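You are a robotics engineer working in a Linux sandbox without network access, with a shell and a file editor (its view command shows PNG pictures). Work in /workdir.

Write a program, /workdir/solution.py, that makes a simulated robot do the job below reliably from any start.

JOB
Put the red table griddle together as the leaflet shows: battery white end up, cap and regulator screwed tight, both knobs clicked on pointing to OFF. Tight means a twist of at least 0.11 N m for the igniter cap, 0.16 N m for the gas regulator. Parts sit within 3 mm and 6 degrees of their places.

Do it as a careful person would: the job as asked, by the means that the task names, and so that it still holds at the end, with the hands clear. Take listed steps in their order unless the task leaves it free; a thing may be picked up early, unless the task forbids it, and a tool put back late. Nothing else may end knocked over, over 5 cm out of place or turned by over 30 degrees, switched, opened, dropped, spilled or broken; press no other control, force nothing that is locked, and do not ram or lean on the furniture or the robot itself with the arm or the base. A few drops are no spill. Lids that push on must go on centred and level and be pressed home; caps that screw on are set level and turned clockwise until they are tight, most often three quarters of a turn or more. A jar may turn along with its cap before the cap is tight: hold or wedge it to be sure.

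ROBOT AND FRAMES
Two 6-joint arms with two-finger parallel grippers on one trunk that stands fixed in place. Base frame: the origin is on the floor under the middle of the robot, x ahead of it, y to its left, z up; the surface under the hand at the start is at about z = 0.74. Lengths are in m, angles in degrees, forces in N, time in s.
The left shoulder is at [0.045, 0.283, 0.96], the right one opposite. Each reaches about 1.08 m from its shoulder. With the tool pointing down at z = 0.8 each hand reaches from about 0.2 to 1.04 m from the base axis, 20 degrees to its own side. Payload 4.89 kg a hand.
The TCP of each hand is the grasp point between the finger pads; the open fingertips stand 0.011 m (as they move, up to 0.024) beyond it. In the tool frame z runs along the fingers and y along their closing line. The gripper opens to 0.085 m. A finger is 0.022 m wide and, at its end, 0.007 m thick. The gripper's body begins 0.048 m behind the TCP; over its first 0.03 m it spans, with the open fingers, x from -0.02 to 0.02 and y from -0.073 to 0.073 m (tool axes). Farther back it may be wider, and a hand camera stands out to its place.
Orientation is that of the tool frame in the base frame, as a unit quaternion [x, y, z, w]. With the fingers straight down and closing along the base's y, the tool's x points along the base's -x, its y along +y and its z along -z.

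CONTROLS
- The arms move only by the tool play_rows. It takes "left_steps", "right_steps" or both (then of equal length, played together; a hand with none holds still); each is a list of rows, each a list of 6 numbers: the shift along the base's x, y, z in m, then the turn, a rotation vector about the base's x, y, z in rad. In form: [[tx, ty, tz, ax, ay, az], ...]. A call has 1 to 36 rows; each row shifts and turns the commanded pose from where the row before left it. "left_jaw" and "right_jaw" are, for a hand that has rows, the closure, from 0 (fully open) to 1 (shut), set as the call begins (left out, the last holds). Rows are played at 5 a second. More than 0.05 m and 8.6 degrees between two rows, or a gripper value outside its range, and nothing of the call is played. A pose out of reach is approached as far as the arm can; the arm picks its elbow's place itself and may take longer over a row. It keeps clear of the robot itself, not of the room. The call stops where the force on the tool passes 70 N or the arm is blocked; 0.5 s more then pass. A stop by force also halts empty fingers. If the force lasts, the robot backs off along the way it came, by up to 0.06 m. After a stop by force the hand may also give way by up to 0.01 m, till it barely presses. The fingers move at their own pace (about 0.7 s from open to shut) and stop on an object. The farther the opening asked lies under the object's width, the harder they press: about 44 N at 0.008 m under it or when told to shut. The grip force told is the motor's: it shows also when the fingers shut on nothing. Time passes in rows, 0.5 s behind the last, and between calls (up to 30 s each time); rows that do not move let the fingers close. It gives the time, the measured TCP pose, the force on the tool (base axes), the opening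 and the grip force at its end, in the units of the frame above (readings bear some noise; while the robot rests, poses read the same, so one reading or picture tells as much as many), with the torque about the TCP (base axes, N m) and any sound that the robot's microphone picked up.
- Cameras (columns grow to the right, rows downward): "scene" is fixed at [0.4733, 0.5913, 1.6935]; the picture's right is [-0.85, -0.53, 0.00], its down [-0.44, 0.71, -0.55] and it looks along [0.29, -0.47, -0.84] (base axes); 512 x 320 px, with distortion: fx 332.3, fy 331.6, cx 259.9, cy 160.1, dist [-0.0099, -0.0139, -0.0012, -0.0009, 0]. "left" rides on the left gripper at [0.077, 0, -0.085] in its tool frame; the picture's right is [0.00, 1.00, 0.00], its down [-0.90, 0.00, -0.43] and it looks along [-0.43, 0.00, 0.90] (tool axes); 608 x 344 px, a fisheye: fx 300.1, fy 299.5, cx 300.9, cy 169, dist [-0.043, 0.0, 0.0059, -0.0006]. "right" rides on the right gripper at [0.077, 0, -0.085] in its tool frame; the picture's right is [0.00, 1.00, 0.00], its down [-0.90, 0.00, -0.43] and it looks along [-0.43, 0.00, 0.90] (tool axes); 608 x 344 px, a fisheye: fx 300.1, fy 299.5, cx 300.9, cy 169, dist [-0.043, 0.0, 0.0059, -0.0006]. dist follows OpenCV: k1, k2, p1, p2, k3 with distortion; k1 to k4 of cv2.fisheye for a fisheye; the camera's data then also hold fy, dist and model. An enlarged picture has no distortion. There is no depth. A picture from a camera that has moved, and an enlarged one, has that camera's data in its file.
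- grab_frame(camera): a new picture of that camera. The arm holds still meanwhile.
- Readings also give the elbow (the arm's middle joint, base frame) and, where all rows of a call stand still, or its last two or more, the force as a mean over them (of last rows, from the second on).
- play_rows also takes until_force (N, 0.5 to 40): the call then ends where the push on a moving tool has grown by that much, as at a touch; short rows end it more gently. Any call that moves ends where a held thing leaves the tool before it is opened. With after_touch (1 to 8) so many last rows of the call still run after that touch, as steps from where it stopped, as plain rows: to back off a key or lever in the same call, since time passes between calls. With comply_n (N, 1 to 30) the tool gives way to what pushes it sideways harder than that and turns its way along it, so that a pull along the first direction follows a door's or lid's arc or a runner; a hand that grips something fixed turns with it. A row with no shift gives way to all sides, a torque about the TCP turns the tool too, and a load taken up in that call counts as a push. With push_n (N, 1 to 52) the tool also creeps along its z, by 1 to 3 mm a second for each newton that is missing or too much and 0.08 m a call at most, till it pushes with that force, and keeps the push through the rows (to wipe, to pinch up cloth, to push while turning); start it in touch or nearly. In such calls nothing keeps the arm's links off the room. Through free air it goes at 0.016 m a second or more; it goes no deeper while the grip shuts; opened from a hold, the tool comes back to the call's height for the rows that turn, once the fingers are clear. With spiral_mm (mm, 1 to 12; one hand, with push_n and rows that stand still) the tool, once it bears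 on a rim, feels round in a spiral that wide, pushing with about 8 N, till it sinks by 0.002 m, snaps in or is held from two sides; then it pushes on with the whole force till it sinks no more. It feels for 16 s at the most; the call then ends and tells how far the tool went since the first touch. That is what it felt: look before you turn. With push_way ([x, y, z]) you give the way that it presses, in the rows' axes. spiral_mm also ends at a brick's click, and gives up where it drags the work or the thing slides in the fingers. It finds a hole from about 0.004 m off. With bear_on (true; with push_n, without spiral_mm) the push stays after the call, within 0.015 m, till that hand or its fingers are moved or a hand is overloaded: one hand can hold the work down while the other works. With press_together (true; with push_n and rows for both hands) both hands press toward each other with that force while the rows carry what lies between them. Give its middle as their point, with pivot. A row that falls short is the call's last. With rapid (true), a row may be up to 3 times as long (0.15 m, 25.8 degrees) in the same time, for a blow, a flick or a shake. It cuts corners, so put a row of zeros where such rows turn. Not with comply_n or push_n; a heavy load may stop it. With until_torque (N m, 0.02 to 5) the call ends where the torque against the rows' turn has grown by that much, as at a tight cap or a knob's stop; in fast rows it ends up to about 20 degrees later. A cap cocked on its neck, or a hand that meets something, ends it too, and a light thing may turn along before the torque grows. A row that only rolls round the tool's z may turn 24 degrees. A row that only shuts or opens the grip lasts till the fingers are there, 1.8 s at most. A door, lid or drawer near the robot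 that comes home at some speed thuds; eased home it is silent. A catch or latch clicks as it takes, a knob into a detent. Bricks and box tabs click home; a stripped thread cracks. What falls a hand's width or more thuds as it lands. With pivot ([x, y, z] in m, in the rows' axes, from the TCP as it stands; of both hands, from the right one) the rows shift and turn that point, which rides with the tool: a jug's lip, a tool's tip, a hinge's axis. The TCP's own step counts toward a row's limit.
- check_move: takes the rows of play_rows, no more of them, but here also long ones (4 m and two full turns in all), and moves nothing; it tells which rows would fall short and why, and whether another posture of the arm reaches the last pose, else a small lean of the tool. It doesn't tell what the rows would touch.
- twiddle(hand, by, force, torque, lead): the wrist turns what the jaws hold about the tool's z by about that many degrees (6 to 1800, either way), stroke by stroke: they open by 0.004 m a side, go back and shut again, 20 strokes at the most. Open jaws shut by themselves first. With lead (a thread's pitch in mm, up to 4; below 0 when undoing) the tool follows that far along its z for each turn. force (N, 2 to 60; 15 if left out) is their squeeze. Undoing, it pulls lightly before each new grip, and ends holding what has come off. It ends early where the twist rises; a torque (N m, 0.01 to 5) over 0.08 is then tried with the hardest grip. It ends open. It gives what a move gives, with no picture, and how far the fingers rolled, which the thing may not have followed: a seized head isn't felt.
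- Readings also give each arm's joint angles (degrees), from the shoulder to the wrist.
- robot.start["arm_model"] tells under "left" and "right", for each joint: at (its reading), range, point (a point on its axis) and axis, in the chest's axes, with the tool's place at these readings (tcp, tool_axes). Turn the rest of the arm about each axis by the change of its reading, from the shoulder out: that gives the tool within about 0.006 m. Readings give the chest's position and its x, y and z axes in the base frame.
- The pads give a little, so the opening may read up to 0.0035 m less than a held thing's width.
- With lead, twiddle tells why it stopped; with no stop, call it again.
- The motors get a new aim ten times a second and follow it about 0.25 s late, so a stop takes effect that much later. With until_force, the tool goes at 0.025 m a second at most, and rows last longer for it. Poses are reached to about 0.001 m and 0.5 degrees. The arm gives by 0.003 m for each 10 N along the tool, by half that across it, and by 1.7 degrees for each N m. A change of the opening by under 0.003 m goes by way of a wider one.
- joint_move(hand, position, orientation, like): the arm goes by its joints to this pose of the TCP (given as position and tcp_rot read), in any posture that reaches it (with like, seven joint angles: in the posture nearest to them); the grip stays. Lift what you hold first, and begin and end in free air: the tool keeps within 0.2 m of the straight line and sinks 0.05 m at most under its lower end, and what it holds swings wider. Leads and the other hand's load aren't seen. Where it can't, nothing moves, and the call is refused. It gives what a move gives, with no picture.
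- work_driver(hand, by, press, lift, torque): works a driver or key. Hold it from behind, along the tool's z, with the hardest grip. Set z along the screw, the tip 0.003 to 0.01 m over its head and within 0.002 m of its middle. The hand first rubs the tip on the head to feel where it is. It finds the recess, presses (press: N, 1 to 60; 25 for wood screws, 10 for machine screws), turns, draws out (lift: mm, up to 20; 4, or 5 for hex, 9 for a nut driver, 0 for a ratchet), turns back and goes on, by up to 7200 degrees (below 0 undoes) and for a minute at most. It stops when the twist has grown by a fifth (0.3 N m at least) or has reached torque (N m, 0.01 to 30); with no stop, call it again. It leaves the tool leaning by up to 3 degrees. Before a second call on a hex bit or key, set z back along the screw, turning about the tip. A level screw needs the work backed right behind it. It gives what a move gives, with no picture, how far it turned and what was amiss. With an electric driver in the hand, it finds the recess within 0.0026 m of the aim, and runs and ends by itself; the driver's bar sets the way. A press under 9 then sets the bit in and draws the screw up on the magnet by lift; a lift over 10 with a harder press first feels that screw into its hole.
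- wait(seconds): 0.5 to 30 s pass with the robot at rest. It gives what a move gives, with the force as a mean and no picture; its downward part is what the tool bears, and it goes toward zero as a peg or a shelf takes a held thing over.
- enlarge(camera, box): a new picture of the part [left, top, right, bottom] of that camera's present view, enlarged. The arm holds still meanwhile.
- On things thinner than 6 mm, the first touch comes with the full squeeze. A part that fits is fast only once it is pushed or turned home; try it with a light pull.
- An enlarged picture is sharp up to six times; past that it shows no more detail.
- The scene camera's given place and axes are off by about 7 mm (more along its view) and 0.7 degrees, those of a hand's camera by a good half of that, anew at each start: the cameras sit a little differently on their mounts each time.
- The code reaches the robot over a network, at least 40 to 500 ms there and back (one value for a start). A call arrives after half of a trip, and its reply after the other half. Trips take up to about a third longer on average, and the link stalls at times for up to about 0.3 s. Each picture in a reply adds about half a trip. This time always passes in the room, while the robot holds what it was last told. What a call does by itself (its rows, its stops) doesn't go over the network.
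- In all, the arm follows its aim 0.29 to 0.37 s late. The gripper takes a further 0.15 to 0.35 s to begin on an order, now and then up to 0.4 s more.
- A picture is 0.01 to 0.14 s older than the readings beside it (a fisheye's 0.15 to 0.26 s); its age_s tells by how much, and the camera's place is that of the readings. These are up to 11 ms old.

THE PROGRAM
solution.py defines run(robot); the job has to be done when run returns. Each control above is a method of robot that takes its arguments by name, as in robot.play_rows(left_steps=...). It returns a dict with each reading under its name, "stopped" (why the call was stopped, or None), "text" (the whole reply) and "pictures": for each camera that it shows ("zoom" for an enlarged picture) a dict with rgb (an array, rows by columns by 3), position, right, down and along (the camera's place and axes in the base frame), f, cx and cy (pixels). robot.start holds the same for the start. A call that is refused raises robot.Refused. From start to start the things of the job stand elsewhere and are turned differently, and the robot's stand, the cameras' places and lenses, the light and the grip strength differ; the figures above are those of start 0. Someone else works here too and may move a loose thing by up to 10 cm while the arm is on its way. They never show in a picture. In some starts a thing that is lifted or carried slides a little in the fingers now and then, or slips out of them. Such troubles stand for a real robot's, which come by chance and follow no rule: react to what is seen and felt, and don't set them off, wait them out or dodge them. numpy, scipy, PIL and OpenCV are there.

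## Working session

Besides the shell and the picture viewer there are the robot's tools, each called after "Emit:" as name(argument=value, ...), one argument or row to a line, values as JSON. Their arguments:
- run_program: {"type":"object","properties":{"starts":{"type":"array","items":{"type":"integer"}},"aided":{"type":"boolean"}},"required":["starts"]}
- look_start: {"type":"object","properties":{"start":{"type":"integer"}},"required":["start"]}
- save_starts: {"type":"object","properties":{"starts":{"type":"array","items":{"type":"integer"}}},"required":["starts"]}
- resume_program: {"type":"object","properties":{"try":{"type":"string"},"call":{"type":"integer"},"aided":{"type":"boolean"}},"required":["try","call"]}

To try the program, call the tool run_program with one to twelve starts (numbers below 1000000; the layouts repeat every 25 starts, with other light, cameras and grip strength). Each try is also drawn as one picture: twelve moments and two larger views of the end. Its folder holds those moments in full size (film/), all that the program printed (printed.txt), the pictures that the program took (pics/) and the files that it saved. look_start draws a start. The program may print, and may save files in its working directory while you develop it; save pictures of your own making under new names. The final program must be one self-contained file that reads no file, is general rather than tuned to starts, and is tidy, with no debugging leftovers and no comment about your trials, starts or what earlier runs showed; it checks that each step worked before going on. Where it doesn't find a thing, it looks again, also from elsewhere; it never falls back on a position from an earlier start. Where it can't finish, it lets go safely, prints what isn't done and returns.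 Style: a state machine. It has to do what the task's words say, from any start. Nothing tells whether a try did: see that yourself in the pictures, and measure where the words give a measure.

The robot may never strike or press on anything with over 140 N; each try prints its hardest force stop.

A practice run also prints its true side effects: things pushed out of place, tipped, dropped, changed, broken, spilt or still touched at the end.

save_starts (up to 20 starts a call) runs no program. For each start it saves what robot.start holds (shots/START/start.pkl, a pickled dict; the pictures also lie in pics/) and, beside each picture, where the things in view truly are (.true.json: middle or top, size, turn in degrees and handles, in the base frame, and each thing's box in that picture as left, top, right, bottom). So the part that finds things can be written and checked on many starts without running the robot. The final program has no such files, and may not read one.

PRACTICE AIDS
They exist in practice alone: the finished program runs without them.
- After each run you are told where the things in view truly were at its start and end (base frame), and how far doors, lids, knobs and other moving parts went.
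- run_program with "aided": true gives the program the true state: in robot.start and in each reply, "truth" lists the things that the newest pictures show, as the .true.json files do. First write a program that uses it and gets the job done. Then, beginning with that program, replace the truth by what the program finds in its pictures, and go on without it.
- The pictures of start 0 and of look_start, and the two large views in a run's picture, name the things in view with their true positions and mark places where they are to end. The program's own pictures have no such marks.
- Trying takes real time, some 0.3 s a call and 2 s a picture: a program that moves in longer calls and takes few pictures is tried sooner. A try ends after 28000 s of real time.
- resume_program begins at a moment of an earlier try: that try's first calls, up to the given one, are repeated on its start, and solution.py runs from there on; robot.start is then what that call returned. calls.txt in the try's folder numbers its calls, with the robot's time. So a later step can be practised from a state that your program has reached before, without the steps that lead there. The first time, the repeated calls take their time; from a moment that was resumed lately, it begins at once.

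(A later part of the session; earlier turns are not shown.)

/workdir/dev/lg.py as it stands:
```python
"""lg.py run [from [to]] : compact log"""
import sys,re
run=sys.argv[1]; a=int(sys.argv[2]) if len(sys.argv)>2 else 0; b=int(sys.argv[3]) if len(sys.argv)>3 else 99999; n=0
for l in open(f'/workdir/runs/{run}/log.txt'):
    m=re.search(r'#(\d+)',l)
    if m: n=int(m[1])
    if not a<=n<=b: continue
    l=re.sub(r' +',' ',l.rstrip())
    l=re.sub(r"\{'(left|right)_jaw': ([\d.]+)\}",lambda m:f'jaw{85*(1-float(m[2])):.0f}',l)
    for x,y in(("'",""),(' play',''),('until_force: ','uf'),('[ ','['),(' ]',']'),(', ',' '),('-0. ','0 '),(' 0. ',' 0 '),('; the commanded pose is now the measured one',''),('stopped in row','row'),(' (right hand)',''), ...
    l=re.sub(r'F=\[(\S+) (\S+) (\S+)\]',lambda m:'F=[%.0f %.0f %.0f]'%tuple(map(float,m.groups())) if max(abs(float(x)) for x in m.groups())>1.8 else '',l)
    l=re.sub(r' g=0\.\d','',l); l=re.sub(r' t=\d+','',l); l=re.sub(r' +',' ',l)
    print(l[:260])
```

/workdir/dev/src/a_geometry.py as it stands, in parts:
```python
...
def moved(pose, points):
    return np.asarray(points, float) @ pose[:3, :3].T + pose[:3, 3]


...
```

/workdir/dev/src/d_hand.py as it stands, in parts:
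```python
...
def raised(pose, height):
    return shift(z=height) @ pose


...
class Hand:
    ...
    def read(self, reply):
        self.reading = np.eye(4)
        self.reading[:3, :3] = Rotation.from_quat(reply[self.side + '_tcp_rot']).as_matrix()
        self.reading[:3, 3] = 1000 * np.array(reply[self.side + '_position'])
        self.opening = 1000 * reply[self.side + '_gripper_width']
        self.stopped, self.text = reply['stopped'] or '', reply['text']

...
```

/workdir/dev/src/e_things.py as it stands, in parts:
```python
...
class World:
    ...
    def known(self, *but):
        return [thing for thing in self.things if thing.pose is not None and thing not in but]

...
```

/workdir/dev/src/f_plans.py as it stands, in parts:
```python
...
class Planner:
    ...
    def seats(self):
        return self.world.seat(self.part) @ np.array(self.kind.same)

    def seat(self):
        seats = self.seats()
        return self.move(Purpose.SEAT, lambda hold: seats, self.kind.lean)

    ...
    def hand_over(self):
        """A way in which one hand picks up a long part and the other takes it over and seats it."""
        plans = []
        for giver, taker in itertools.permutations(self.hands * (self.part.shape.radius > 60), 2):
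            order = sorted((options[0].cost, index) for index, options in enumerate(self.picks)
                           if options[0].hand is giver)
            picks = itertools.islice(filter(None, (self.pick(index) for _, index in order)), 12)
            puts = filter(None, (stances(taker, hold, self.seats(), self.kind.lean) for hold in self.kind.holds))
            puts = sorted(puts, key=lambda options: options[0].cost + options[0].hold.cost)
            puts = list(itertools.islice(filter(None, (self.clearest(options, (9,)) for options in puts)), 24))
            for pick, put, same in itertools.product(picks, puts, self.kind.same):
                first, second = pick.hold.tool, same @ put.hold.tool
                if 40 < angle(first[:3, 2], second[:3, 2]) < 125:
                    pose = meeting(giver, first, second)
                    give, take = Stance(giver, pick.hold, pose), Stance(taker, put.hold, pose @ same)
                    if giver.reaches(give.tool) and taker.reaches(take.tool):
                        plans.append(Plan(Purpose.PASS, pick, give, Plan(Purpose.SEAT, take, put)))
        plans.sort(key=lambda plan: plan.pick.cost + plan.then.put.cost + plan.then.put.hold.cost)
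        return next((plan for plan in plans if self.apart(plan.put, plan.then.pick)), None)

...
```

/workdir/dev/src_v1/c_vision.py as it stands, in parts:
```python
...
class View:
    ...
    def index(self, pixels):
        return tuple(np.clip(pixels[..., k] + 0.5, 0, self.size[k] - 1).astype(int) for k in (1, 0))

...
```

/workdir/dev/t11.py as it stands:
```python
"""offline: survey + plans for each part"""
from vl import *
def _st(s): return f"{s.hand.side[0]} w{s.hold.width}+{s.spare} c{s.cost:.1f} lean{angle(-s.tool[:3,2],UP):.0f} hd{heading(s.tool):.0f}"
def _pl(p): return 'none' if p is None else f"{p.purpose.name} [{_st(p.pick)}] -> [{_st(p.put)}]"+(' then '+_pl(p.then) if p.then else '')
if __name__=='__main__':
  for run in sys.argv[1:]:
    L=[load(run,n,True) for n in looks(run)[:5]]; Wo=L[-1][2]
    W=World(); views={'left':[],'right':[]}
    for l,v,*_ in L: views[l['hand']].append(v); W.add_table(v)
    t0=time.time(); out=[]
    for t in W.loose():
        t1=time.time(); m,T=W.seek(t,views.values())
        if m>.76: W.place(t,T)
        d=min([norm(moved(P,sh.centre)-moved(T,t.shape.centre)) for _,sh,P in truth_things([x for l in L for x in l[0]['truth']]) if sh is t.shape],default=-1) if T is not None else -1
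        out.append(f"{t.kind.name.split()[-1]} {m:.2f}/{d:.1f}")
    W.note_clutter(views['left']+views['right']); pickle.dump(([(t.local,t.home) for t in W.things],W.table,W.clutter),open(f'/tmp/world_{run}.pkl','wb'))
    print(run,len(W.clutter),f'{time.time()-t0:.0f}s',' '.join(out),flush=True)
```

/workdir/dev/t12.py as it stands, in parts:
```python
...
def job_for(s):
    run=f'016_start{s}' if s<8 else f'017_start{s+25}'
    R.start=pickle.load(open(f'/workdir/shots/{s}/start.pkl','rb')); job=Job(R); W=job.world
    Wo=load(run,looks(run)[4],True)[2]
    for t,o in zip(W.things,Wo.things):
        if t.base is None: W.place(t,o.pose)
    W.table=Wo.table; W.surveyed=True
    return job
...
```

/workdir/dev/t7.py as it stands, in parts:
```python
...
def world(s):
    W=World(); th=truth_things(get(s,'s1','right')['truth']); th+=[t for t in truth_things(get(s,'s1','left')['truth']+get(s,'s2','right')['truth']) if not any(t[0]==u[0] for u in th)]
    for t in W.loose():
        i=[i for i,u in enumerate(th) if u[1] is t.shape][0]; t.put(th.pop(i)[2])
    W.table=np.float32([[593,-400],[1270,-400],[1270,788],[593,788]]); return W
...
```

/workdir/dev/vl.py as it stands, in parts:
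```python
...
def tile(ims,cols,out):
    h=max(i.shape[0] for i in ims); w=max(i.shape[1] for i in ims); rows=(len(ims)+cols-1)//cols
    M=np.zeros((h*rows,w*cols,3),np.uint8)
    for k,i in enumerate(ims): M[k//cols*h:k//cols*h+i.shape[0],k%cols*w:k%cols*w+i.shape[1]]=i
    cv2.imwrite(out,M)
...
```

```bash
cd /workdir/dev; python - <<'EOF'
s=open('src/f_plans.py').read()
s=s.replace("return self.world.seat(self.part) @ np.array(self.kind.same)","return raised(self.world.seat(self.part), self.kind.rest) @ np.array(self.kind.same)")
s=s.replace("""        plans = []
        for giver, taker in itertools.permutations(self.hands * (self.part.shape.radius > 60), 2):""","""        plans = []
        for giver, taker in itertools.permutations(self.hands) if self.part.shape.radius > 60 else ():""")
open('src/f_plans.py','w').write(s)
EOF
export OMP_NUM_THREADS=1; (timeout 550 python t12.py 0 1 2 > /tmp/a.txt 2>&1 & timeout 550 python t12.py 3 4 5 > /tmp/b.txt 2>&1; wait); cat /tmp/a.txt /tmp/b.txt
```

```text
== start 0 [851.97  76.1  740.4    0.     0.01   3.12]
 slide body [-39.  -2.   0.] SLIDE [l w3+20 c1.2 lean0 hd-87] -> [l w3+9 c1.2 lean0 hd-87] 0.2s
  burner tube SEAT [r w18+20 c0.8 lean8 hd-2] -> [r w18+9 c0.7 lean8 hd3] 4.3s
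  burner tube SEAT [r w18+20 c5.6 lean10 hd-0] -> [r w18+9 c2.1 lean10 hd3] 7.2s
  battery SEAT [r w14+20 c0.1 lean0 hd11] -> [r w14+9 c0.9 lean0 hd18] 0.8s
  igniter cap SEAT [r w28+20 c0.3 lean0 hd-3] -> [r w28+9 c0.1 lean0 hd18] 0.3s
  gas regulator SEAT [r w36+20 c0.0 lean0 hd15] -> [r w36+9 c0.1 lean0 hd18] 0.3s
  knob SEAT [r w36+20 c0.0 lean0 hd13] -> [r w36+9 c0.2 lean0 hd18] 0.9s
  knob SEAT [r w36+20 c0.1 lean0 hd20] -> [r w36+9 c0.5 lean0 hd33] 0.9s
 slide guard block [-20.   1.   0.] SLIDE [l w3+20 c1.3 lean0 hd-94] -> [l w3+9 c1.3 lean0 hd-94] 0.2s
  long guard SEAT [l w3+20 c1.6 lean0 hd-94] -> [l w3+9 c1.8 lean0 hd-87] 0.2s
  short guard SEAT [l w3+20 c1.6 lean0 hd-94] -> [l w3+9 c0.9 lean0 hd3] 0.2s
  short guard SEAT [l w3+20 c1.3 lean0 hd-94] -> [l w3+9 c0.9 lean0 hd3] 0.2s
  drip cup SEAT [r w3+20 c1.3 lean15 hd-4] -> [r w3+9 c1.1 lean15 hd3] 0.3s
  cooking plate SEAT [l w3+20 c2.0 lean0 hd-93] -> [l w3+9 c1.3 lean0 hd-87] 0.2s
== start 1 [866.71  88.7  739.86  -0.     0.04  -1.79]
 slide body [-59.   2.   0.] SLIDE [l w3+20 c1.3 lean0 hd-92] -> [l w3+9 c1.3 lean0 hd-92] 0.0s
  burner tube SEAT [r w18+20 c1.1 lean8 hd2] -> [r w18+9 c0.8 lean8 hd-2] 4.3s
  burner tube none 7.3s
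  battery SEAT [r w14+20 c0.0 lean0 hd13] -> [r w14+9 c0.9 lean0 hd13] 0.5s
  igniter cap SEAT [r w28+20 c0.1 lean0 hd10] -> [r w28+9 c0.0 lean0 hd13] 0.2s
  gas regulator SEAT [r w36+20 c0.1 lean0 hd20] -> [r w36+9 c0.0 lean0 hd13] 0.1s
  knob SEAT [r w36+20 c0.8 lean0 hd-36] -> [r w36+9 c0.4 lean0 hd28] 0.9s
  knob SEAT [r w36+20 c0.3 lean0 hd34] -> [r w36+9 c0.5 lean0 hd-2] 0.8s
 slide guard block [-44.  -7.   0.] SLIDE [l w3+20 c1.1 lean0 hd-81] -> [l w3+9 c1.1 lean0 hd-81] 0.2s
  long guard SEAT [l w3+20 c1.1 lean0 hd-81] -> [l w3+9 c1.9 lean0 hd-92] 0.2s
  short guard SEAT [l w3+20 c1.1 lean0 hd-81] -> [l w3+9 c0.9 lean0 hd-2] 0.2s
 slide guard block [44.  7. -0.] SLIDE [l w3+20 c1.1 lean0 hd-81] -> [l w3+9 c1.1 lean0 hd-81] 0.1s
  short guard SEAT [l w3+20 c1.1 lean0 hd-81] -> [l w3+9 c0.9 lean0 hd-2] 0.2s
  drip cup SEAT [r w3+20 c1.1 lean15 hd7] -> [r w3+9 c1.2 lean15 hd-2] 0.2s
  cooking plate SEAT [l w3+20 c1.2 lean0 hd-89] -> [l w3+9 c1.4 lean0 hd-92] 0.2s
== start 2 [887.74  82.76 740.08  -0.03   0.01   1.52]
 slide body [-79.  -2.   0.] SLIDE [l w3+20 c1.2 lean0 hd-88] -> [l w3+9 c1.2 lean0 hd-88] 0.0s
  burner tube SEAT [r w18+20 c0.8 lean8 hd-0] -> [r w18+9 c0.7 lean8 hd2] 3.3s
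  burner tube SEAT [r w18+9 c3.2 lean0 hd-4] -> [r w18+9 c0.2 lean0 hd2] 3.9s
  battery SEAT [r w14+20 c0.6 lean8 hd11] -> [r w14+9 c1.1 lean8 hd17] 0.3s
  igniter cap SEAT [r w28+20 c0.0 lean0 hd13] -> [r w28+9 c0.0 lean0 hd17] 0.1s
  gas regulator SEAT [r w36+20 c0.0 lean0 hd17] -> [r w36+9 c0.0 lean0 hd17] 0.1s
  knob SEAT [r w36+20 c0.5 lean0 hd42] -> [r w36+9 c0.4 lean0 hd2] 0.7s
  knob SEAT [r w36+20 c0.1 lean0 hd10] -> [r w36+9 c1.0 lean0 hd62] 0.6s
 slide guard block [-49.  -9.   0.] SLIDE [l w3+20 c1.1 lean0 hd-79] -> [l w3+9 c1.1 lean0 hd-79] 0.1s
  long guard SEAT [l w3+20 c1.4 lean0 hd-79] -> [l w3+9 c1.9 lean0 hd-88] 0.1s
  short guard SEAT [l w3+20 c1.1 lean0 hd-79] -> [l w3+9 c0.9 lean0 hd2] 0.1s
 slide guard block [49.  9. -0.] SLIDE [l w3+20 c1.1 lean0 hd-79] -> [l w3+9 c1.1 lean0 hd-79] 0.1s
  short guard SEAT [l w3+20 c1.1 lean0 hd-79] -> [l w3+9 c0.9 lean0 hd2] 0.1s
  drip cup SEAT [r w3+20 c1.7 lean23 hd31] -> [r w3+9 c1.7 lean23 hd2] 0.2s
  cooking plate SEAT [l w3+20 c1.9 lean0 hd-92] -> [l w3+9 c1.3 lean0 hd-88] 0.1s
== start 3 [870.36 102.27 740.32  -0.01  -0.01   2.8 ]
 slide body [-69.  -3.  -0.] SLIDE [l w3+20 c1.2 lean0 hd-87] -> [l w3+9 c1.2 lean0 hd-87] 0.2s
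  burner tube SEAT [r w18+20 c2.1 lean9 hd3] -> [r w18+9 c1.4 lean9 hd3] 4.7s
  burner tube SEAT [r w18+20 c0.3 lean0 hd-3] -> [r w18+9 c0.2 lean0 hd3] 4.4s
  battery SEAT [r w14+20 c0.1 lean0 hd8] -> [r w14+9 c0.9 lean0 hd18] 0.7s
  igniter cap SEAT [r w28+20 c0.1 lean0 hd9] -> [r w28+9 c0.0 lean0 hd18] 0.3s
  gas regulator SEAT [r w36+20 c0.1 lean0 hd19] -> [r w36+9 c0.0 lean0 hd18] 0.3s
  knob SEAT [r w36+20 c0.4 lean0 hd-11] -> [r w36+9 c0.2 lean0 hd18] 0.9s
  knob SEAT [r w36+20 c0.2 lean0 hd26] -> [r w36+9 c0.4 lean0 hd3] 1.1s
 slide guard block [-65.   6.   0.] SLIDE [l w3+20 c1.3 lean0 hd-95] -> [l w3+9 c1.3 lean0 hd-95] 0.2s
  long guard SEAT [l w3+20 c1.3 lean0 hd-95] -> [l w3+9 c1.9 lean0 hd-87] 0.3s
  short guard SEAT [l w3+20 c1.3 lean0 hd-95] -> [l w3+9 c0.9 lean0 hd3] 0.2s
 slide guard block [65. -6. -0.] SLIDE [l w3+20 c1.3 lean0 hd-95] -> [l w3+9 c1.3 lean0 hd-95] 0.1s
  short guard SEAT [l w3+20 c1.3 lean0 hd-95] -> [l w3+9 c0.9 lean0 hd3] 0.2s
  drip cup SEAT [r w3+20 c1.8 lean23 hd-7] -> [r w3+9 c1.6 lean23 hd3] 0.3s
  cooking plate SEAT [l w3+20 c1.4 lean0 hd-96] -> [l w3+9 c1.3 lean0 hd-87] 0.2s
== start 4 [789.96  78.49 740.06  -0.01   0.03   3.05]
  burner tube SEAT [r w18+20 c0.6 lean0 hd0] -> [r w18+9 c0.2 lean0 hd3] 4.3s
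  burner tube SEAT [r w18+14 c3.2 lean9 hd-4] -> [r w18+9 c1.4 lean9 hd3] 5.7s
  battery SEAT [r w14+20 c0.5 lean8 hd14] -> [r w14+9 c1.1 lean8 hd18] 0.4s
  igniter cap SEAT [r w28+20 c0.0 lean0 hd17] -> [r w28+9 c0.1 lean0 hd18] 0.2s
  gas regulator SEAT [r w36+20 c0.0 lean0 hd15] -> [r w36+9 c0.1 lean0 hd18] 0.1s
  knob SEAT [r w36+20 c0.2 lean0 hd25] -> [r w36+9 c0.2 lean0 hd18] 0.9s
  knob SEAT [r w36+20 c0.1 lean0 hd18] -> [r w36+9 c0.4 lean0 hd3] 0.8s
 slide guard block [-34.  10.   0.] SLIDE [l w3+20 c1.5 lean0 hd74] -> [l w3+9 c1.5 lean0 hd74] 0.2s
  long guard SEAT [l w3+20 c1.8 lean0 hd74] -> [l w3+9 c1.9 lean0 hd-87] 0.3s
  short guard SEAT [l w3+20 c1.5 lean0 hd74] -> [l w3+9 c1.0 lean0 hd3] 0.2s
 slide guard block [ 34. -10.  -0.] SLIDE [l w3+20 c1.5 lean0 hd74] -> [l w3+9 c1.5 lean0 hd74] 0.1s
  short guard SEAT [l w3+20 c1.5 lean0 hd74] -> [l w3+9 c1.0 lean0 hd3] 0.3s
  drip cup SEAT [r w3+20 c1.1 lean8 hd-19] -> [r w3+9 c0.7 lean8 hd3] 0.3s
  cooking plate SEAT [l w3+20 c1.2 lean0 hd-89] -> [l w3+9 c1.3 lean0 hd-87] 0.2s
== start 5 [811.56  90.28 740.21  -0.02   0.02  -0.83]
  burner tube SEAT [r w18+20 c1.9 lean8 hd1] -> [r w18+9 c0.8 lean8 hd-1] 3.5s
  burner tube SEAT [r w18+20 c0.2 lean0 hd1] -> [r w18+9 c0.3 lean0 hd-1] 3.4s
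  battery SEAT [r w14+20 c0.1 lean0 hd11] -> [r w14+9 c0.9 lean0 hd14] 0.4s
  igniter cap SEAT [r w28+20 c0.0 lean0 hd17] -> [r w28+9 c0.0 lean0 hd14] 0.1s
  gas regulator SEAT [r w36+20 c0.1 lean0 hd21] -> [r w36+9 c0.0 lean0 hd14] 0.1s
  knob SEAT [r w36+20 c0.8 lean0 hd61] -> [r w36+9 c0.2 lean0 hd14] 0.8s
  knob SEAT [r w36+20 c0.1 lean0 hd8] -> [r w36+9 c0.4 lean0 hd29] 0.8s
 slide guard block [-44.  11.  -0.] SLIDE [l w3+20 c1.5 lean0 hd-104] -> [l w3+9 c1.5 lean0 hd-104] 0.2s
  long guard SEAT [l w3+20 c1.9 lean0 hd76] -> [l w3+9 c1.9 lean0 hd-91] 0.2s
  short guard SEAT [l w3+20 c1.5 lean0 hd-104] -> [l w3+9 c0.9 lean0 hd-1] 0.2s
 slide guard block [ 44. -11.   0.] SLIDE [l w3+20 c1.5 lean0 hd-104] -> [l w3+9 c1.5 lean0 hd-104] 0.2s
  short guard SEAT [l w3+20 c1.5 lean0 hd-104] -> [l w3+9 c0.9 lean0 hd-1] 0.2s
  drip cup SEAT [r w3+20 c1.5 lean23 hd16] -> [r w3+9 c1.7 lean23 hd-1] 0.2s
  cooking plate SEAT [l w3+20 c1.9 lean0 hd-92] -> [l w3+9 c1.4 lean0 hd-91] 0.2s
```

```bash
cd /workdir/dev; cat > top.py <<'EOF'
from t12 import *
def top(W,extra=(),S=1.0,box=(560,1080,-430,620)):
    x0,x1,y0,y1=box; im=np.full((int((x1-x0)*S),int((y1-y0)*S),3),235,np.uint8)
    uv=lambda P: np.int32(np.c_[(y1-P[:,1])*S,(x1-P[:,0])*S])
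    cv2.polylines(im,[uv(W.table)],True,(0,150,0))
    for sh,T,c in [(t.shape,t.pose,(60,60,60)) for t in W.known()]+[(a,b,(0,0,255)) for a,b in extra]:
        for s in sh.solids: cv2.polylines(im,[cv2.convexHull(uv(moved(T,np.vstack([s.low,s.high]))))],True,c,1,cv2.LINE_AA)
    return im
if __name__=='__main__':
    tile([top(job_for(s).world,S=.48) for s in range(12)],3,'/workdir/pics/v.png')
EOF
python top.py
```

```text
(no output)
```

View /workdir/pics/v.png

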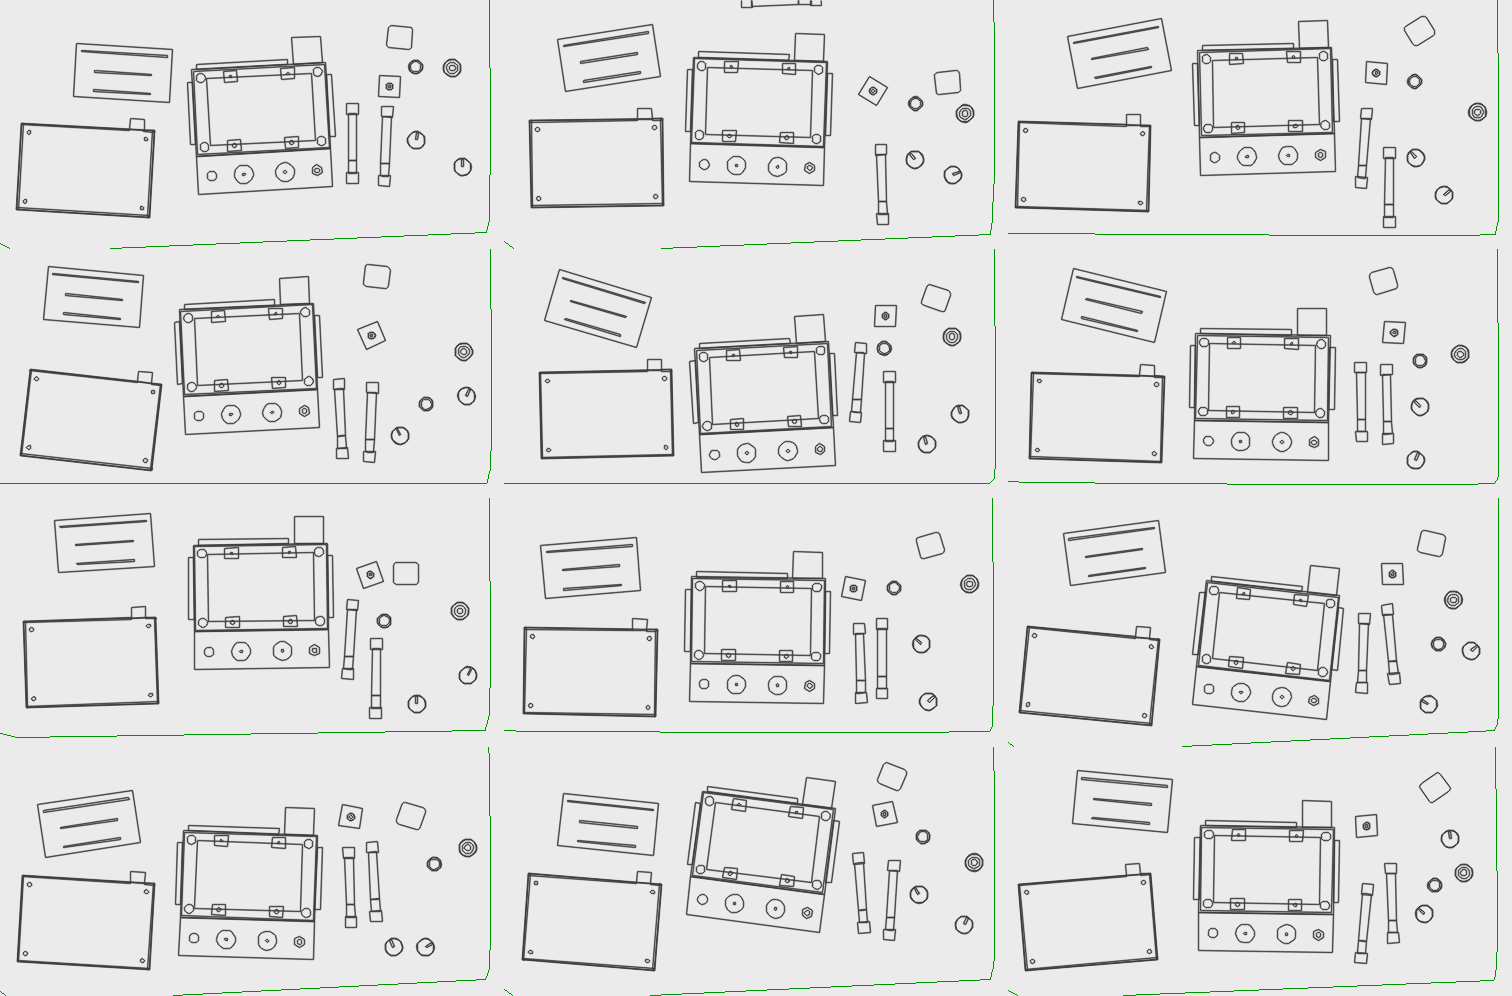

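```bash
cd /workdir/dev; python lg.py 016_start2 | grep -E "twid|push_n" | cut -c1-330; grep -h -E "twid" ../runs/016_start[0-7]/log.txt | sed 's/.*g=[0-9.]* //' | cut -c1-250 | sed 's/[0-9]\+/N/g' | sort | uniq -c
```

```text
 #97 r twid n=0 {by: 1080 torque: 0.22 lead: 2} p=[678.8 190.1 818.3] w=41.2 [fingers rolled: 1030.0 strokes: 7]
 #98 r twid n=0 {by: 1080 torque: 0.22 lead: 2} p=[677.9 189.9 818.] w=41.2 [fingers rolled: 79.0 strokes: 3 stopped: the twist at the wrist rose to the torque asked for]
 #118 r twid n=0 {by: 1080 torque: 0.3 lead: 1.5} p=[685.3 -29.7 839.1] w=53.5 [fingers rolled: 1050.0 strokes: 7]
 #119 r twid n=0 {by: 1080 torque: 0.3 lead: 1.5} p=[684.6 -30. 838.3] w=53.9 [fingers rolled: 381.0 strokes: 5 stopped: the twist at the wrist rose to the torque asked for]
 #138 r n=10 {push_n: 25 } p=[680.6 122.9 810.9] F=[-5 -6 26] w=36.0 g=24.7
 #156 r n=10 {push_n: 25 } p=[683.6 37.5 810.9] F=[-5 -8 25] w=35.6 g=24.6 [heard: snap]
 #245 r n=4 {push_n: 8 spiral_mm: 3 } p=[935.1 -37.7 820.4] w=2.9 g=20.4 [the right tool went since the first touch: [0.0062 0.0022 -0.0104] row 4: it sank and bears again or is held from two sides]
 #255 r n=4 {push_n: 8 spiral_mm: 3 } p=[928.3 -39.6 813.3] w=2.8 g=20.0 [the right tool went since the first touch: [0.0064 0.0006 -0.0112] row 4: it sank and bears again or is held from two sides]
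     16 ['fingers rolled: N.N', 'strokes: N', 'stopped: the twist at the wrist rose to the torque asked for']
     16 ['fingers rolled: N.N', 'strokes: N']
```

```bash
cd /workdir; cat > dev/x2.py <<'EOF'
import numpy as np
def run(robot):
    def P(rows,**k):
        r=robot.play_rows(right_steps=rows,**k)
        print(k,np.round(np.array(r['right_position'])*1000,1),r['right_wrist_force'],r['right_moment'],round(r['right_gripper_width']*1000,1),[l[:90] for l in r['text'].split('\n') if not l.startswith(('left','right_','chest','clock','right joints'))]); return r
    def T():
        r=robot.grab_frame(camera='right'); print([(t['centre'],t['yaw']) for t in r['truth'] if 'knob' in t['name'] or 'body' in t['name']])
    S=[0.]*6
    P([S]*2); T()
    P([[0,0,.001,0,0,0]]*16,until_force=3); T()
    P([S]*5,push_n=10,push_way=[0,0,-1])
    P([[0,0,0,0,0,.02]]*12,until_torque=.08); T()
    P([[0,0,0,0,0,-.02]]*24,until_torque=.08); T()
    P([[0,0,0,0,0,.02]]*12,until_torque=.08); T()
    P([[0,0,.001,0,0,0]]*25,until_force=25); T()
EOF
cp dev/x2.py solution.py
```

```text
(no output)
```

Emit:
resume_program(
  try="runs/016_start2",
  call=138,
  aided=true,
)

```text
start 2: the program ran to its end; ended at 498 s after 13 calls; force stops 0; side effects: tg knob0 is still touched; picture: runs/019_start2/film.png
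truly, at the start (base frame, m): table griddle body middle [0.875, 0.084, 0.781], turned -88.0 degrees; burner tube middle [0.774, -0.122, 0.749], turned -94.0 degrees; burner tube middle [0.69, -0.175, 0.749], turned -90.0 degrees; igniter battery middle [0.929, -0.148, 0.771], turned -93.0 degrees; short wind guard middle [0.93, 0.368, 0.772], turned -80.0 degrees; short wind guard middle [0.969, 0.375, 0.772], turned -80.0 degrees; long wind guard middle [1.009, 0.382, 0.772], turned -80.0 degrees; drip cup middle [1.016, -0.238, 0.76], turned -59.0 degrees; small cooking plate middle [0.743, 0.463, 0.759], turned -92.0 degrees; control knob middle [0.751, -0.231, 0.75], turned -48.0 degrees; control knob middle [0.676, -0.289, 0.75], turned -137.0 degrees; igniter cap middle [0.91, -0.229, 0.75], turned -88.0 degrees; gas regulator middle [0.847, -0.36, 0.765], turned -89.0 degrees; guard block middle [0.969, 0.375, 0.75], turned -80.0 degrees
truly, at the end (base frame, m): table griddle body middle [0.803, 0.083, 0.781], turned -88.0 degrees; burner tube middle [0.818, 0.024, 0.783], turned -88.0 degrees; burner tube middle [0.813, 0.142, 0.783], turned -88.0 degrees; igniter battery middle [0.679, 0.19, 0.781], turned -85.0 degrees; short wind guard middle [0.93, 0.368, 0.772], turned -80.0 degrees; short wind guard middle [0.969, 0.375, 0.772], turned -80.0 degrees; long wind guard middle [1.009, 0.382, 0.772], turned -80.0 degrees; drip cup middle [1.016, -0.238, 0.76], turned -59.0 degrees; small cooking plate middle [0.743, 0.463, 0.759], turned -92.0 degrees; control knob middle [0.68, 0.122, 0.822], turned -100.0 degrees; control knob middle [0.676, -0.289, 0.75], turned -137.0 degrees; igniter cap middle [0.679, 0.19, 0.798], turned -116.0 degrees; gas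 regulator middle [0.685, -0.03, 0.815], turned -84.0 degrees; battery holder middle [0.929, -0.148, 0.75], turned -93.0 degrees; guard block middle [0.969, 0.375, 0.75], turned -80.0 degrees
{} [680.8 122.7 811. ] [-4.5, -4.0, 26.7] [-0.15, 0.11, -0.05] 35.4 []
[([0.803, 0.083, 0.781], -88.0), ([0.681, 0.123, 0.798], -86.0), ([0.676, -0.289, 0.75], -137.0)]
{'until_force': 3} [680.4 122.8 811.1] [0.9, -1.6, 0.7] [-0.05, -0.04, 0.0] 35.4 ['heard: pop', 'stopped in row 2 (right hand): the force on the tool changed by as much as was asked; the ']
[([0.803, 0.083, 0.781], -88.0), ([0.68, 0.123, 0.798], -86.0), ([0.676, -0.289, 0.75], -137.0)]
{'push_n': 10, 'push_way': [0, 0, -1]} [680.4 122.7 811. ] [1.7, 0.2, 10.9] [-0.15, -0.04, -0.01] 35.4 []
{'until_torque': 0.08} [680.4 122.8 811.1] [1.3, -0.9, 1.2] [-0.01, -0.03, -0.01] 35.4 ['stopped in row 3 (right hand): the torque grew by the amount asked; the commanded pose is ']
[([0.803, 0.083, 0.781], -88.0), ([0.68, 0.123, 0.798], -86.0), ([0.676, -0.289, 0.75], -137.0)]
{'until_torque': 0.08} [680.4 122.7 811. ] [0.0, -0.5, 0.9] [0.01, -0.01, 0.01] 35.4 []
[([0.803, 0.083, 0.781], -88.0), ([0.68, 0.123, 0.798], -113.0), ([0.676, -0.289, 0.75], -137.0)]
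{'until_torque': 0.08} [680.4 122.6 811.1] [-0.2, -0.1, -0.2] [0.01, -0.03, -0.03] 35.4 []
[([0.803, 0.083, 0.781], -88.0), ([0.68, 0.123, 0.798], -100.0), ([0.676, -0.289, 0.75], -137.0)]
{'until_force': 25} [679.7 121.6 835.3] [0.2, -0.4, -1.4] [0.03, 0.02, -0.01] 35.4 []
[([0.803, 0.083, 0.781], -88.0), ([0.68, 0.122, 0.822], -100.0), ([0.676, -0.289, 0.75], -137.0)]
```

```bash
cd /workdir/dev; python lg.py 016_start2 130 162 | grep -v -E "fit|search" | cut -c1-200; grep -h -E "heard" ../runs/01[0-7]_start*/log.txt | sed -E 's/ t=[0-9]+//; s/, .push_way.: \[0, 0, -1\]//' | cut -c1-190 | grep -v -E "thud" | head -70
```

```text
 #130 look r
SEAT #130 knob
 #131 r n=1 p=[679.4 123.1 879.7] w=36.0 g=24.2
 #132 r n=11 {uf6} p=[679.1 123.6 828.1] w=36.0 g=24.9
 #133 r n=1 p=[679.9 122.3 829.1] w=36.0 g=24.6
 #134 r n=1 p=[679.1 123.8 829.1] w=36.0 g=24.7
 #135 r n=1 p=[680.3 123.4 828.8] w=36.0 g=25.0
 #136 r n=1 p=[679.9 122.6 829.4] w=36.0 g=25.1
 #137 r n=10 {uf4} p=[679.9 122.8 814.3] w=36.0 g=25.1 [heard: snap "row 10: the force on the tool changed by as much as was asked; the commanded pose now lies on the rows line as far along as "]
CLICK #137 knob
 #138 r n=10 {push_n: 25 } p=[680.6 122.9 810.9] F=[-5 -6 26] w=36.0 g=24.7
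RELEASE #138 knob
 #139 r n=1 jaw45 p=[680.4 122.8 810.] w=45.5 [heard: pop]
 #140 r n=3 p=[679.3 123. 826.7] w=45.5
 #141 r n=1 jaw60 p=[680.3 123.5 855.9] w=60.0
CHECK #141 knob
 #142 look r
CHOOSE #142 knob
APPROACH #142 knob
 #143 r n=14 jaw60 p=[672.6 -290. 845.8] w=60.0
 #144 look r
APPROACH #144 knob
GRASP #144 knob
 #145 r n=1 jaw56 p=[676.2 -288.7 846.1] w=56.2
 #146 r n=16 {uf6} p=[677.7 -288. 767.6] w=56.2
 #147 r n=1 p=[675.5 -288.3 766.3] w=56.2
 #148 r n=1 jaw0 p=[675.6 -288.4 766.3] w=35.6 g=25.1
CARRY #148 knob
 #149 r n=20 p=[681.3 37.5 880.8] w=35.6 g=25.1
AIM #149 knob
 #150 look r
SEAT #150 knob
 #151 r n=1 p=[683.5 37.1 879.9] w=35.6 g=24.6
 #152 r n=11 {uf6} p=[682.2 36. 828.9] w=35.6 g=24.5
 #153 r n=1 p=[682.2 36. 828.9] w=35.6 g=24.7
 #154 r n=1 p=[682.7 37. 828.6] w=35.6 g=24.7
 #155 r n=9 {uf4} p=[682.7 37.3 815.7] F=[-1 -2 0] w=35.6 g=25.0 ["row 9: the force on the tool changed by as much as was asked; the commanded pose now lies on the rows line as far along as t"]
CLICK #155 knob
 #156 r n=10 {push_n: 25 } p=[683.6 37.5 810.9] F=[-5 -8 25] w=35.6 g=24.6 [heard: snap]
RELEASE #156 knob
 #157 r n=1 jaw45 p=[683.6 37.6 811.] w=45.4 [heard: pop]
 #158 r n=3 p=[681.4 38.4 827.1] w=45.4
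 #159 r n=1 jaw60 p=[681.8 37.2 854.7] w=60.6
CHECK #159 knob
 #160 look r
CHOOSE #160 knob
APPROACH #160 short guard slide guard block
 #161 r n=13 p=[621.7 -397.2 1040.7] w=60.6
 #162 l n=11 jaw60 p=[929. 377.6 856.6] w=60.1
   #137 r play n=10 {'until_force': 4} p=[683.9 111.3 816.3] F=[1.1, -2.0, -0.9] w=34.4 g=43.8 ['heard: snap', "stopped in row 10 (right hand): the force on the tool changed by as much as wa
   #155 r play n=9 {'until_force': 4} p=[690.3  26.  815.7] F=[-1.3, 3.7, -1.4] w=35.5 g=43.0 ['heard: snap', "stopped in row 9 (right hand): the force on the tool changed by as much as was 
   #125 r play n=9 {'until_force': 4} p=[715.8 112.  814.7] F=[-0.7, -0.5, 0.0] w=34.5 g=44.0 ['heard: snap', "stopped in row 9 (right hand): the force on the tool changed by as much as was 
   #143 r play n=10 {'until_force': 4} p=[720.9  26.4 815.1] F=[0.6, -0.8, 1.4] w=35.5 g=43.2 ['heard: snap', "stopped in row 10 (right hand): the force on the tool changed by as much as was
   #125 r play n=4 {'push_n': 25, 'spiral_mm': 3} p=[679.1 137.1 814.5] F=[0.1, 0.6, 1.4] w=35.1 g=36.0 ['the right tool went since the first touch: [0.0003, 0.0001, -0.0011]', 'heard: snap'
   #143 r play n=9 {'until_force': 4} p=[678.   51.8 815.1] F=[0.7, 1.3, -0.3] w=35.6 g=36.2 ['heard: snap', "stopped in row 9 (right hand): the force on the tool changed by as much as was a
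   #137 r play n=10 {'until_force': 4} p=[679.9 122.8 814.3] F=[0.5, 1.3, -1.0] w=36.0 g=25.1 ['heard: snap', "stopped in row 10 (right hand): the force on the tool changed by as much as was
   #139 r play n=1 {'right_jaw': 0.47} p=[680.4 122.8 810. ] F=[-0.3, -0.1, -0.4] w=45.5 g=0.0 ['heard: pop']
   #156 r play n=10 {'push_n': 25} p=[683.6  37.5 810.9] F=[-5.1, -7.8, 24.9] w=35.6 g=24.6 ['heard: snap']
   #157 r play n=1 {'right_jaw': 0.47} p=[683.6  37.6 811. ] F=[0.6, -0.3, 0.2] w=45.4 g=0.1 ['heard: pop']
   #140 r play n=9 {'until_force': 4} p=[681.5  48.  814.7] F=[-0.1, 0.1, 0.4] w=35.1 g=34.7 ['heard: snap', "stopped in row 9 (right hand): the force on the tool changed by as much as was a
   #120 r play n=4 {'push_n': 25, 'spiral_mm': 3} p=[654.1 115.2 814.5] F=[1.0, 0.0, 2.1] w=34.3 g=19.3 ['the right tool went since the first touch: [-0.0003, 0.0001, -0.0007]', 'heard: snap
   #121 r play n=10 {'push_n': 25} p=[655.  115.4 810.9] F=[-5.2, -4.5, 23.3] w=34.3 g=19.8 ['heard: pop']
   #138 r play n=9 {'until_force': 4} p=[659.   29.5 814.5] F=[0.4, 0.9, -0.3] w=35.0 g=19.8 ['heard: snap', "stopped in row 9 (right hand): the force on the tool changed by as much as was a
   #140 r play n=1 {'right_jaw': 0.47} p=[659.2  29.5 811. ] F=[-0.2, -0.5, -0.3] w=45.0 g=0.0 ['heard: pop']
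   #115 r play n=9 {'until_force': 4} p=[677.4 137.5 815.8] F=[2.2, 1.0, -2.1] w=34.8 g=29.1 ['heard: snap', "stopped in row 9 (right hand): the force on the tool changed by as much as was a
   #131 r play n=9 {'until_force': 4} p=[676.   51.  814.9] F=[0.6, -0.3, -0.8] w=35.1 g=28.7 ['heard: snap', "stopped in row 9 (right hand): the force on the tool changed by as much as was 
   #133 r play n=1 {'right_jaw': 0.47} p=[676.5  51.3 811.1] F=[0.6, 0.5, -0.4] w=45.2 g=0.1 ['heard: pop']
   #124 r play n=9 {'until_force': 4} p=[681.4 120.5 816. ] F=[0.5, 0.8, 0.2] w=34.3 g=34.6 ['heard: snap', "stopped in row 9 (right hand): the force on the tool changed by as much as was as
   #143 r play n=10 {'until_force': 4} p=[682.3  34.6 815.5] F=[0.6, -0.7, -0.1] w=35.3 g=34.3 ['heard: snap', "stopped in row 10 (right hand): the force on the tool changed by as much as wa
   #120 r play n=4 {'push_n': 25, 'spiral_mm': 3} p=[689.1 136.5 816.1] F=[0.0, -0.6, 3.2] w=35.2 g=43.2 ['the right tool went since the first touch: [0.0003, 0.0004, -0.0009]', 'heard: snap
   #137 r play n=10 {'until_force': 4} p=[688.9  50.2 815.1] F=[-0.5, 0.1, -1.9] w=35.1 g=43.0 ['heard: snap', "stopped in row 10 (right hand): the force on the tool changed by as much as wa
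   #106 r play n=10 {'until_force': 4} p=[715.9 112.1 816.5] F=[1.0, -0.4, -0.7] w=35.3 g=34.3 ['heard: snap', "stopped in row 10 (right hand): the force on the tool changed by as much as wa
   #125 r play n=10 {'until_force': 4} p=[681.1 124.3 814.8] F=[1.5, 0.0, -0.4] w=34.6 g=39.5 ['heard: snap', "stopped in row 10 (right hand): the force on the tool changed by as much as was
   #101 r play n=9 {'until_force': 4} p=[655.1 114.9 814.9] F=[2.3, 1.0, -1.3] w=34.4 g=41.9 ['heard: snap', "stopped in row 9 (right hand): the force on the tool changed by as much as was a
   #113 r play n=10 {'until_force': 4} p=[676.3 135.7 815. ] F=[-1.9, -0.9, -1.5] w=34.7 g=29.6 ['heard: snap', "stopped in row 10 (right hand): the force on the tool changed by as much as w
   #115 r play n=1 {'right_jaw': 0.47} p=[677.4 137.2 810.6] F=[-0.2, 0.3, 0.4] w=44.9 g=0.1 ['heard: pop']
```

```bash
cd /workdir; python - <<'EOF'
s=open('dev/x2.py').read()
s=s[:s.index("    P([S]*2); T()")]+'''    U=lambda d,n:[[0,0,d/1000,0,0,0]]*n
    P([S]*2); T()
    P(U(.5,12),until_force=2)
    for _ in range(8):
        r=P(U(.7,1)+[S]*2)
        if 'pop' in r['text']: break
    T()
    for _ in range(3):
        r=P(U(-1,12),until_force=4)
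        if 'snap' in r['text'] or r['right_wrist_force'][2]>6: break
    P([S]*2); T()
    P([[0,0,0,0,0,.02]]*8,until_torque=.1); T()
    P([[0,0,0,0,0,-.02]]*16,until_torque=.1); T()
    P([[0,0,0,0,0,.02]]*8,until_torque=.1); T()
    P(U(.5,12),until_force=2); P([S]*2)
    P(U(1,20),until_force=20); T()
    P([[0,0,0,0,0,.1]]*3)
    for _ in range(3):
        r=P(U(-1,22),until_force=4)
        if 'snap' in r['text'] or r['right_wrist_force'][2]>6: break
    T()
'''
open('solution.py','w').write(s)
EOF
```

```text
(no output)
```

Emit:
resume_program(
  try="runs/016_start2",
  call=137,
  aided=true,
)

```text
start 2: the program ran to its end; ended at 510 s after 24 calls; force stops 0; side effects: tg knob0 is still touched; picture: runs/020_start2/film.png
truly, at the start (base frame, m): table griddle body middle [0.875, 0.084, 0.781], turned -88.0 degrees; burner tube middle [0.774, -0.122, 0.749], turned -94.0 degrees; burner tube middle [0.69, -0.175, 0.749], turned -90.0 degrees; igniter battery middle [0.929, -0.148, 0.771], turned -93.0 degrees; short wind guard middle [0.93, 0.368, 0.772], turned -80.0 degrees; short wind guard middle [0.969, 0.375, 0.772], turned -80.0 degrees; long wind guard middle [1.009, 0.382, 0.772], turned -80.0 degrees; drip cup middle [1.016, -0.238, 0.76], turned -59.0 degrees; small cooking plate middle [0.743, 0.463, 0.759], turned -92.0 degrees; control knob middle [0.751, -0.231, 0.75], turned -48.0 degrees; control knob middle [0.676, -0.289, 0.75], turned -137.0 degrees; igniter cap middle [0.91, -0.229, 0.75], turned -88.0 degrees; gas regulator middle [0.847, -0.36, 0.765], turned -89.0 degrees; guard block middle [0.969, 0.375, 0.75], turned -80.0 degrees
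truly, at the end (base frame, m): table griddle body middle [0.803, 0.083, 0.781], turned -88.0 degrees; burner tube middle [0.817, 0.024, 0.783], turned -88.0 degrees; burner tube middle [0.813, 0.142, 0.783], turned -88.0 degrees; igniter battery middle [0.679, 0.19, 0.781], turned -85.0 degrees; short wind guard middle [0.93, 0.368, 0.772], turned -80.0 degrees; short wind guard middle [0.969, 0.375, 0.772], turned -80.0 degrees; long wind guard middle [1.009, 0.382, 0.772], turned -80.0 degrees; drip cup middle [1.016, -0.238, 0.76], turned -59.0 degrees; small cooking plate middle [0.743, 0.463, 0.759], turned -92.0 degrees; control knob middle [0.681, 0.123, 0.798], turned -57.0 degrees; control knob middle [0.676, -0.289, 0.75], turned -137.0 degrees; igniter cap middle [0.679, 0.19, 0.798], turned -116.0 degrees; gas regulator middle [0.685, -0.03, 0.815], turned -84.0 degrees; battery holder middle [0.929, -0.148, 0.75], turned -93.0 degrees; guard block middle [0.969, 0.375, 0.75], turned -80.0 degrees
-3.6] [-0.02, 0.0, 0.01] 35.6 []
[([0.803, 0.083, 0.781], -88.0), ([0.681, 0.123, 0.798], -86.0), ([0.676, -0.289, 0.75], -137.0)]
{'until_force': 2} [680.3 122.5 817.7] [0.0, -0.1, -1.7] [-0.02, 0.0, -0.03] 35.6 ['stopped in row 5 (right hand): the force on the tool changed by as much as was asked; the ']
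{} [680.3 122.4 817.7] [0.7, 0.2, -2.3] [-0.01, 0.02, -0.06] 35.6 []
{} [679.8 122.6 819.9] [0.1, -0.9, 0.0] [-0.04, -0.01, 0.02] 35.6 ['heard: pop']
[([0.803, 0.083, 0.781], -88.0), ([0.681, 0.123, 0.8], -86.0), ([0.676, -0.289, 0.75], -137.0)]
{'until_force': 4} [680.1 122.3 817.8] [0.4, -0.8, -0.6] [-0.02, -0.01, -0.02] 35.6 ['heard: snap', 'stopped in row 5 (right hand): the force on the tool changed by as much as was asked; the ']
{} [680.1 122.3 817.8] [1.9, 2.7, -3.2] [0.02, -0.05, -0.03] 35.6 []
[([0.803, 0.083, 0.781], -88.0), ([0.681, 0.123, 0.798], -86.0), ([0.676, -0.289, 0.75], -137.0)]
{'until_torque': 0.1} [679.9 122.1 818.7] [-0.1, 0.1, 2.6] [0.02, 0.01, 0.02] 35.6 ['heard: pop']
[([0.803, 0.083, 0.781], -88.0), ([0.681, 0.122, 0.799], -77.0), ([0.676, -0.289, 0.75], -137.0)]
{'until_torque': 0.1} [679.7 122.4 818.8] [0.0, 0.3, 1.3] [0.0, 0.02, 0.0] 35.6 ['stopped in row 8 (right hand): the torque grew by the amount asked; the commanded pose is ']
[([0.803, 0.083, 0.781], -88.0), ([0.681, 0.122, 0.799], -83.0), ([0.676, -0.289, 0.75], -137.0)]
{'until_torque': 0.1} [679.6 122.2 819. ] [-0.5, 0.4, 0.1] [-0.04, 0.02, 0.0] 35.6 []
[([0.803, 0.083, 0.781], -88.0), ([0.68, 0.122, 0.799], -74.0), ([0.676, -0.289, 0.75], -137.0)]
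{'until_force': 2} [679.7 122.2 823.7] [-0.2, 0.0, 0.5] [0.0, -0.05, 0.01] 35.6 []
{} [679.7 122.2 823.7] [0.2, -0.2, -0.4] [-0.02, -0.04, -0.03] 35.6 []
{'until_force': 20} [679.8 122.3 843.7] [0.1, 0.5, -0.9] [0.01, 0.0, -0.04] 35.6 []
[([0.803, 0.083, 0.781], -88.0), ([0.68, 0.122, 0.824], -74.0), ([0.676, -0.289, 0.75], -137.0)]
{} [679.8 122.3 843.5] [0.1, 1.5, -0.9] [0.02, -0.02, 0.0] 35.6 []
{'until_force': 4} [680.  122.6 822.7] [0.1, 0.3, -0.5] [0.02, 0.01, 0.0] 35.6 []
{'until_force': 4} [680.  122.6 817.5] [0.4, 0.0, 1.2] [-0.04, -0.02, 0.0] 35.6 ['stopped in row 8 (right hand): the force on the tool changed by as much as was asked; the ']
{'until_force': 4} [679.8 122.6 817.5] [0.2, 0.9, 0.8] [-0.03, -0.03, 0.01] 35.6 ['stopped in row 5 (right hand): the force on the tool changed by as much as was asked; the ']
[([0.803, 0.083, 0.781], -88.0), ([0.681, 0.123, 0.798], -57.0), ([0.676, -0.289, 0.75], -137.0)]
```

```bash
cd /workdir; head -4 runs/020_start2/printed.txt; sed -n '135,145p' runs/020_start2/calls.txt | cut -c1-250; grep -h -A1 -E "snap" runs/01[5-7]_start*/log.txt | grep -E "push_n': 25}" | sed -E 's/.*p=//' | cut -c1-100 | head -30
```

```text
{} [680.3 122.4 817.7] [0.1, 0.1, -3.6] [-0.02, 0.0, 0.01] 35.6 []
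[([0.803, 0.083, 0.781], -88.0), ([0.681, 0.123, 0.798], -86.0), ([0.676, -0.289, 0.75], -137.0)]
{'until_force': 2} [680.3 122.5 817.7] [0.0, -0.1, -1.7] [-0.02, 0.0, -0.03] 35.6 ['stopped in row 5 (right hand): the force on the tool changed by as much as was asked; the ']
{} [680.3 122.4 817.7] [0.7, 0.2, -2.3] [-0.01, 0.02, -0.06] 35.6 []
135 471.3 s play_rows
136 472.3 s play_rows
137 475.0 s play_rows
138 476.2 s play_rows
139 476.3 s grab_frame
140 477.9 s play_rows
141 479.3 s play_rows
142 480.6 s play_rows
143 480.7 s grab_frame
144 482.2 s play_rows
145 483.4 s play_rows
```

```bash
cd /workdir; python - <<'EOF'
s=open('dev/x2.py').read()
s=s[:s.index("    P([S]*2); T()")]+'''    U=lambda d,n:[[0,0,d/1000,0,0,0]]*n
    print(robot.start['right_position'])
    r=P(U(-1.82,10),until_force=4); print([l for l in r['text'].split('\\n') if 'stopped' in l])
    r=robot.wait(seconds=1); print(r['right_position'],r['right_wrist_force'],'pop' in r['text'])
    P([S],right_jaw=.47); T()
    P([S],right_jaw=1)
    for f in (5,10,15,20):
        P([S]*5,push_n=f,push_way=[0,0,-1])
    P([S],right_jaw=.47); T()
'''
open('solution.py','w').write(s)
EOF
```

```text
(no output)
```

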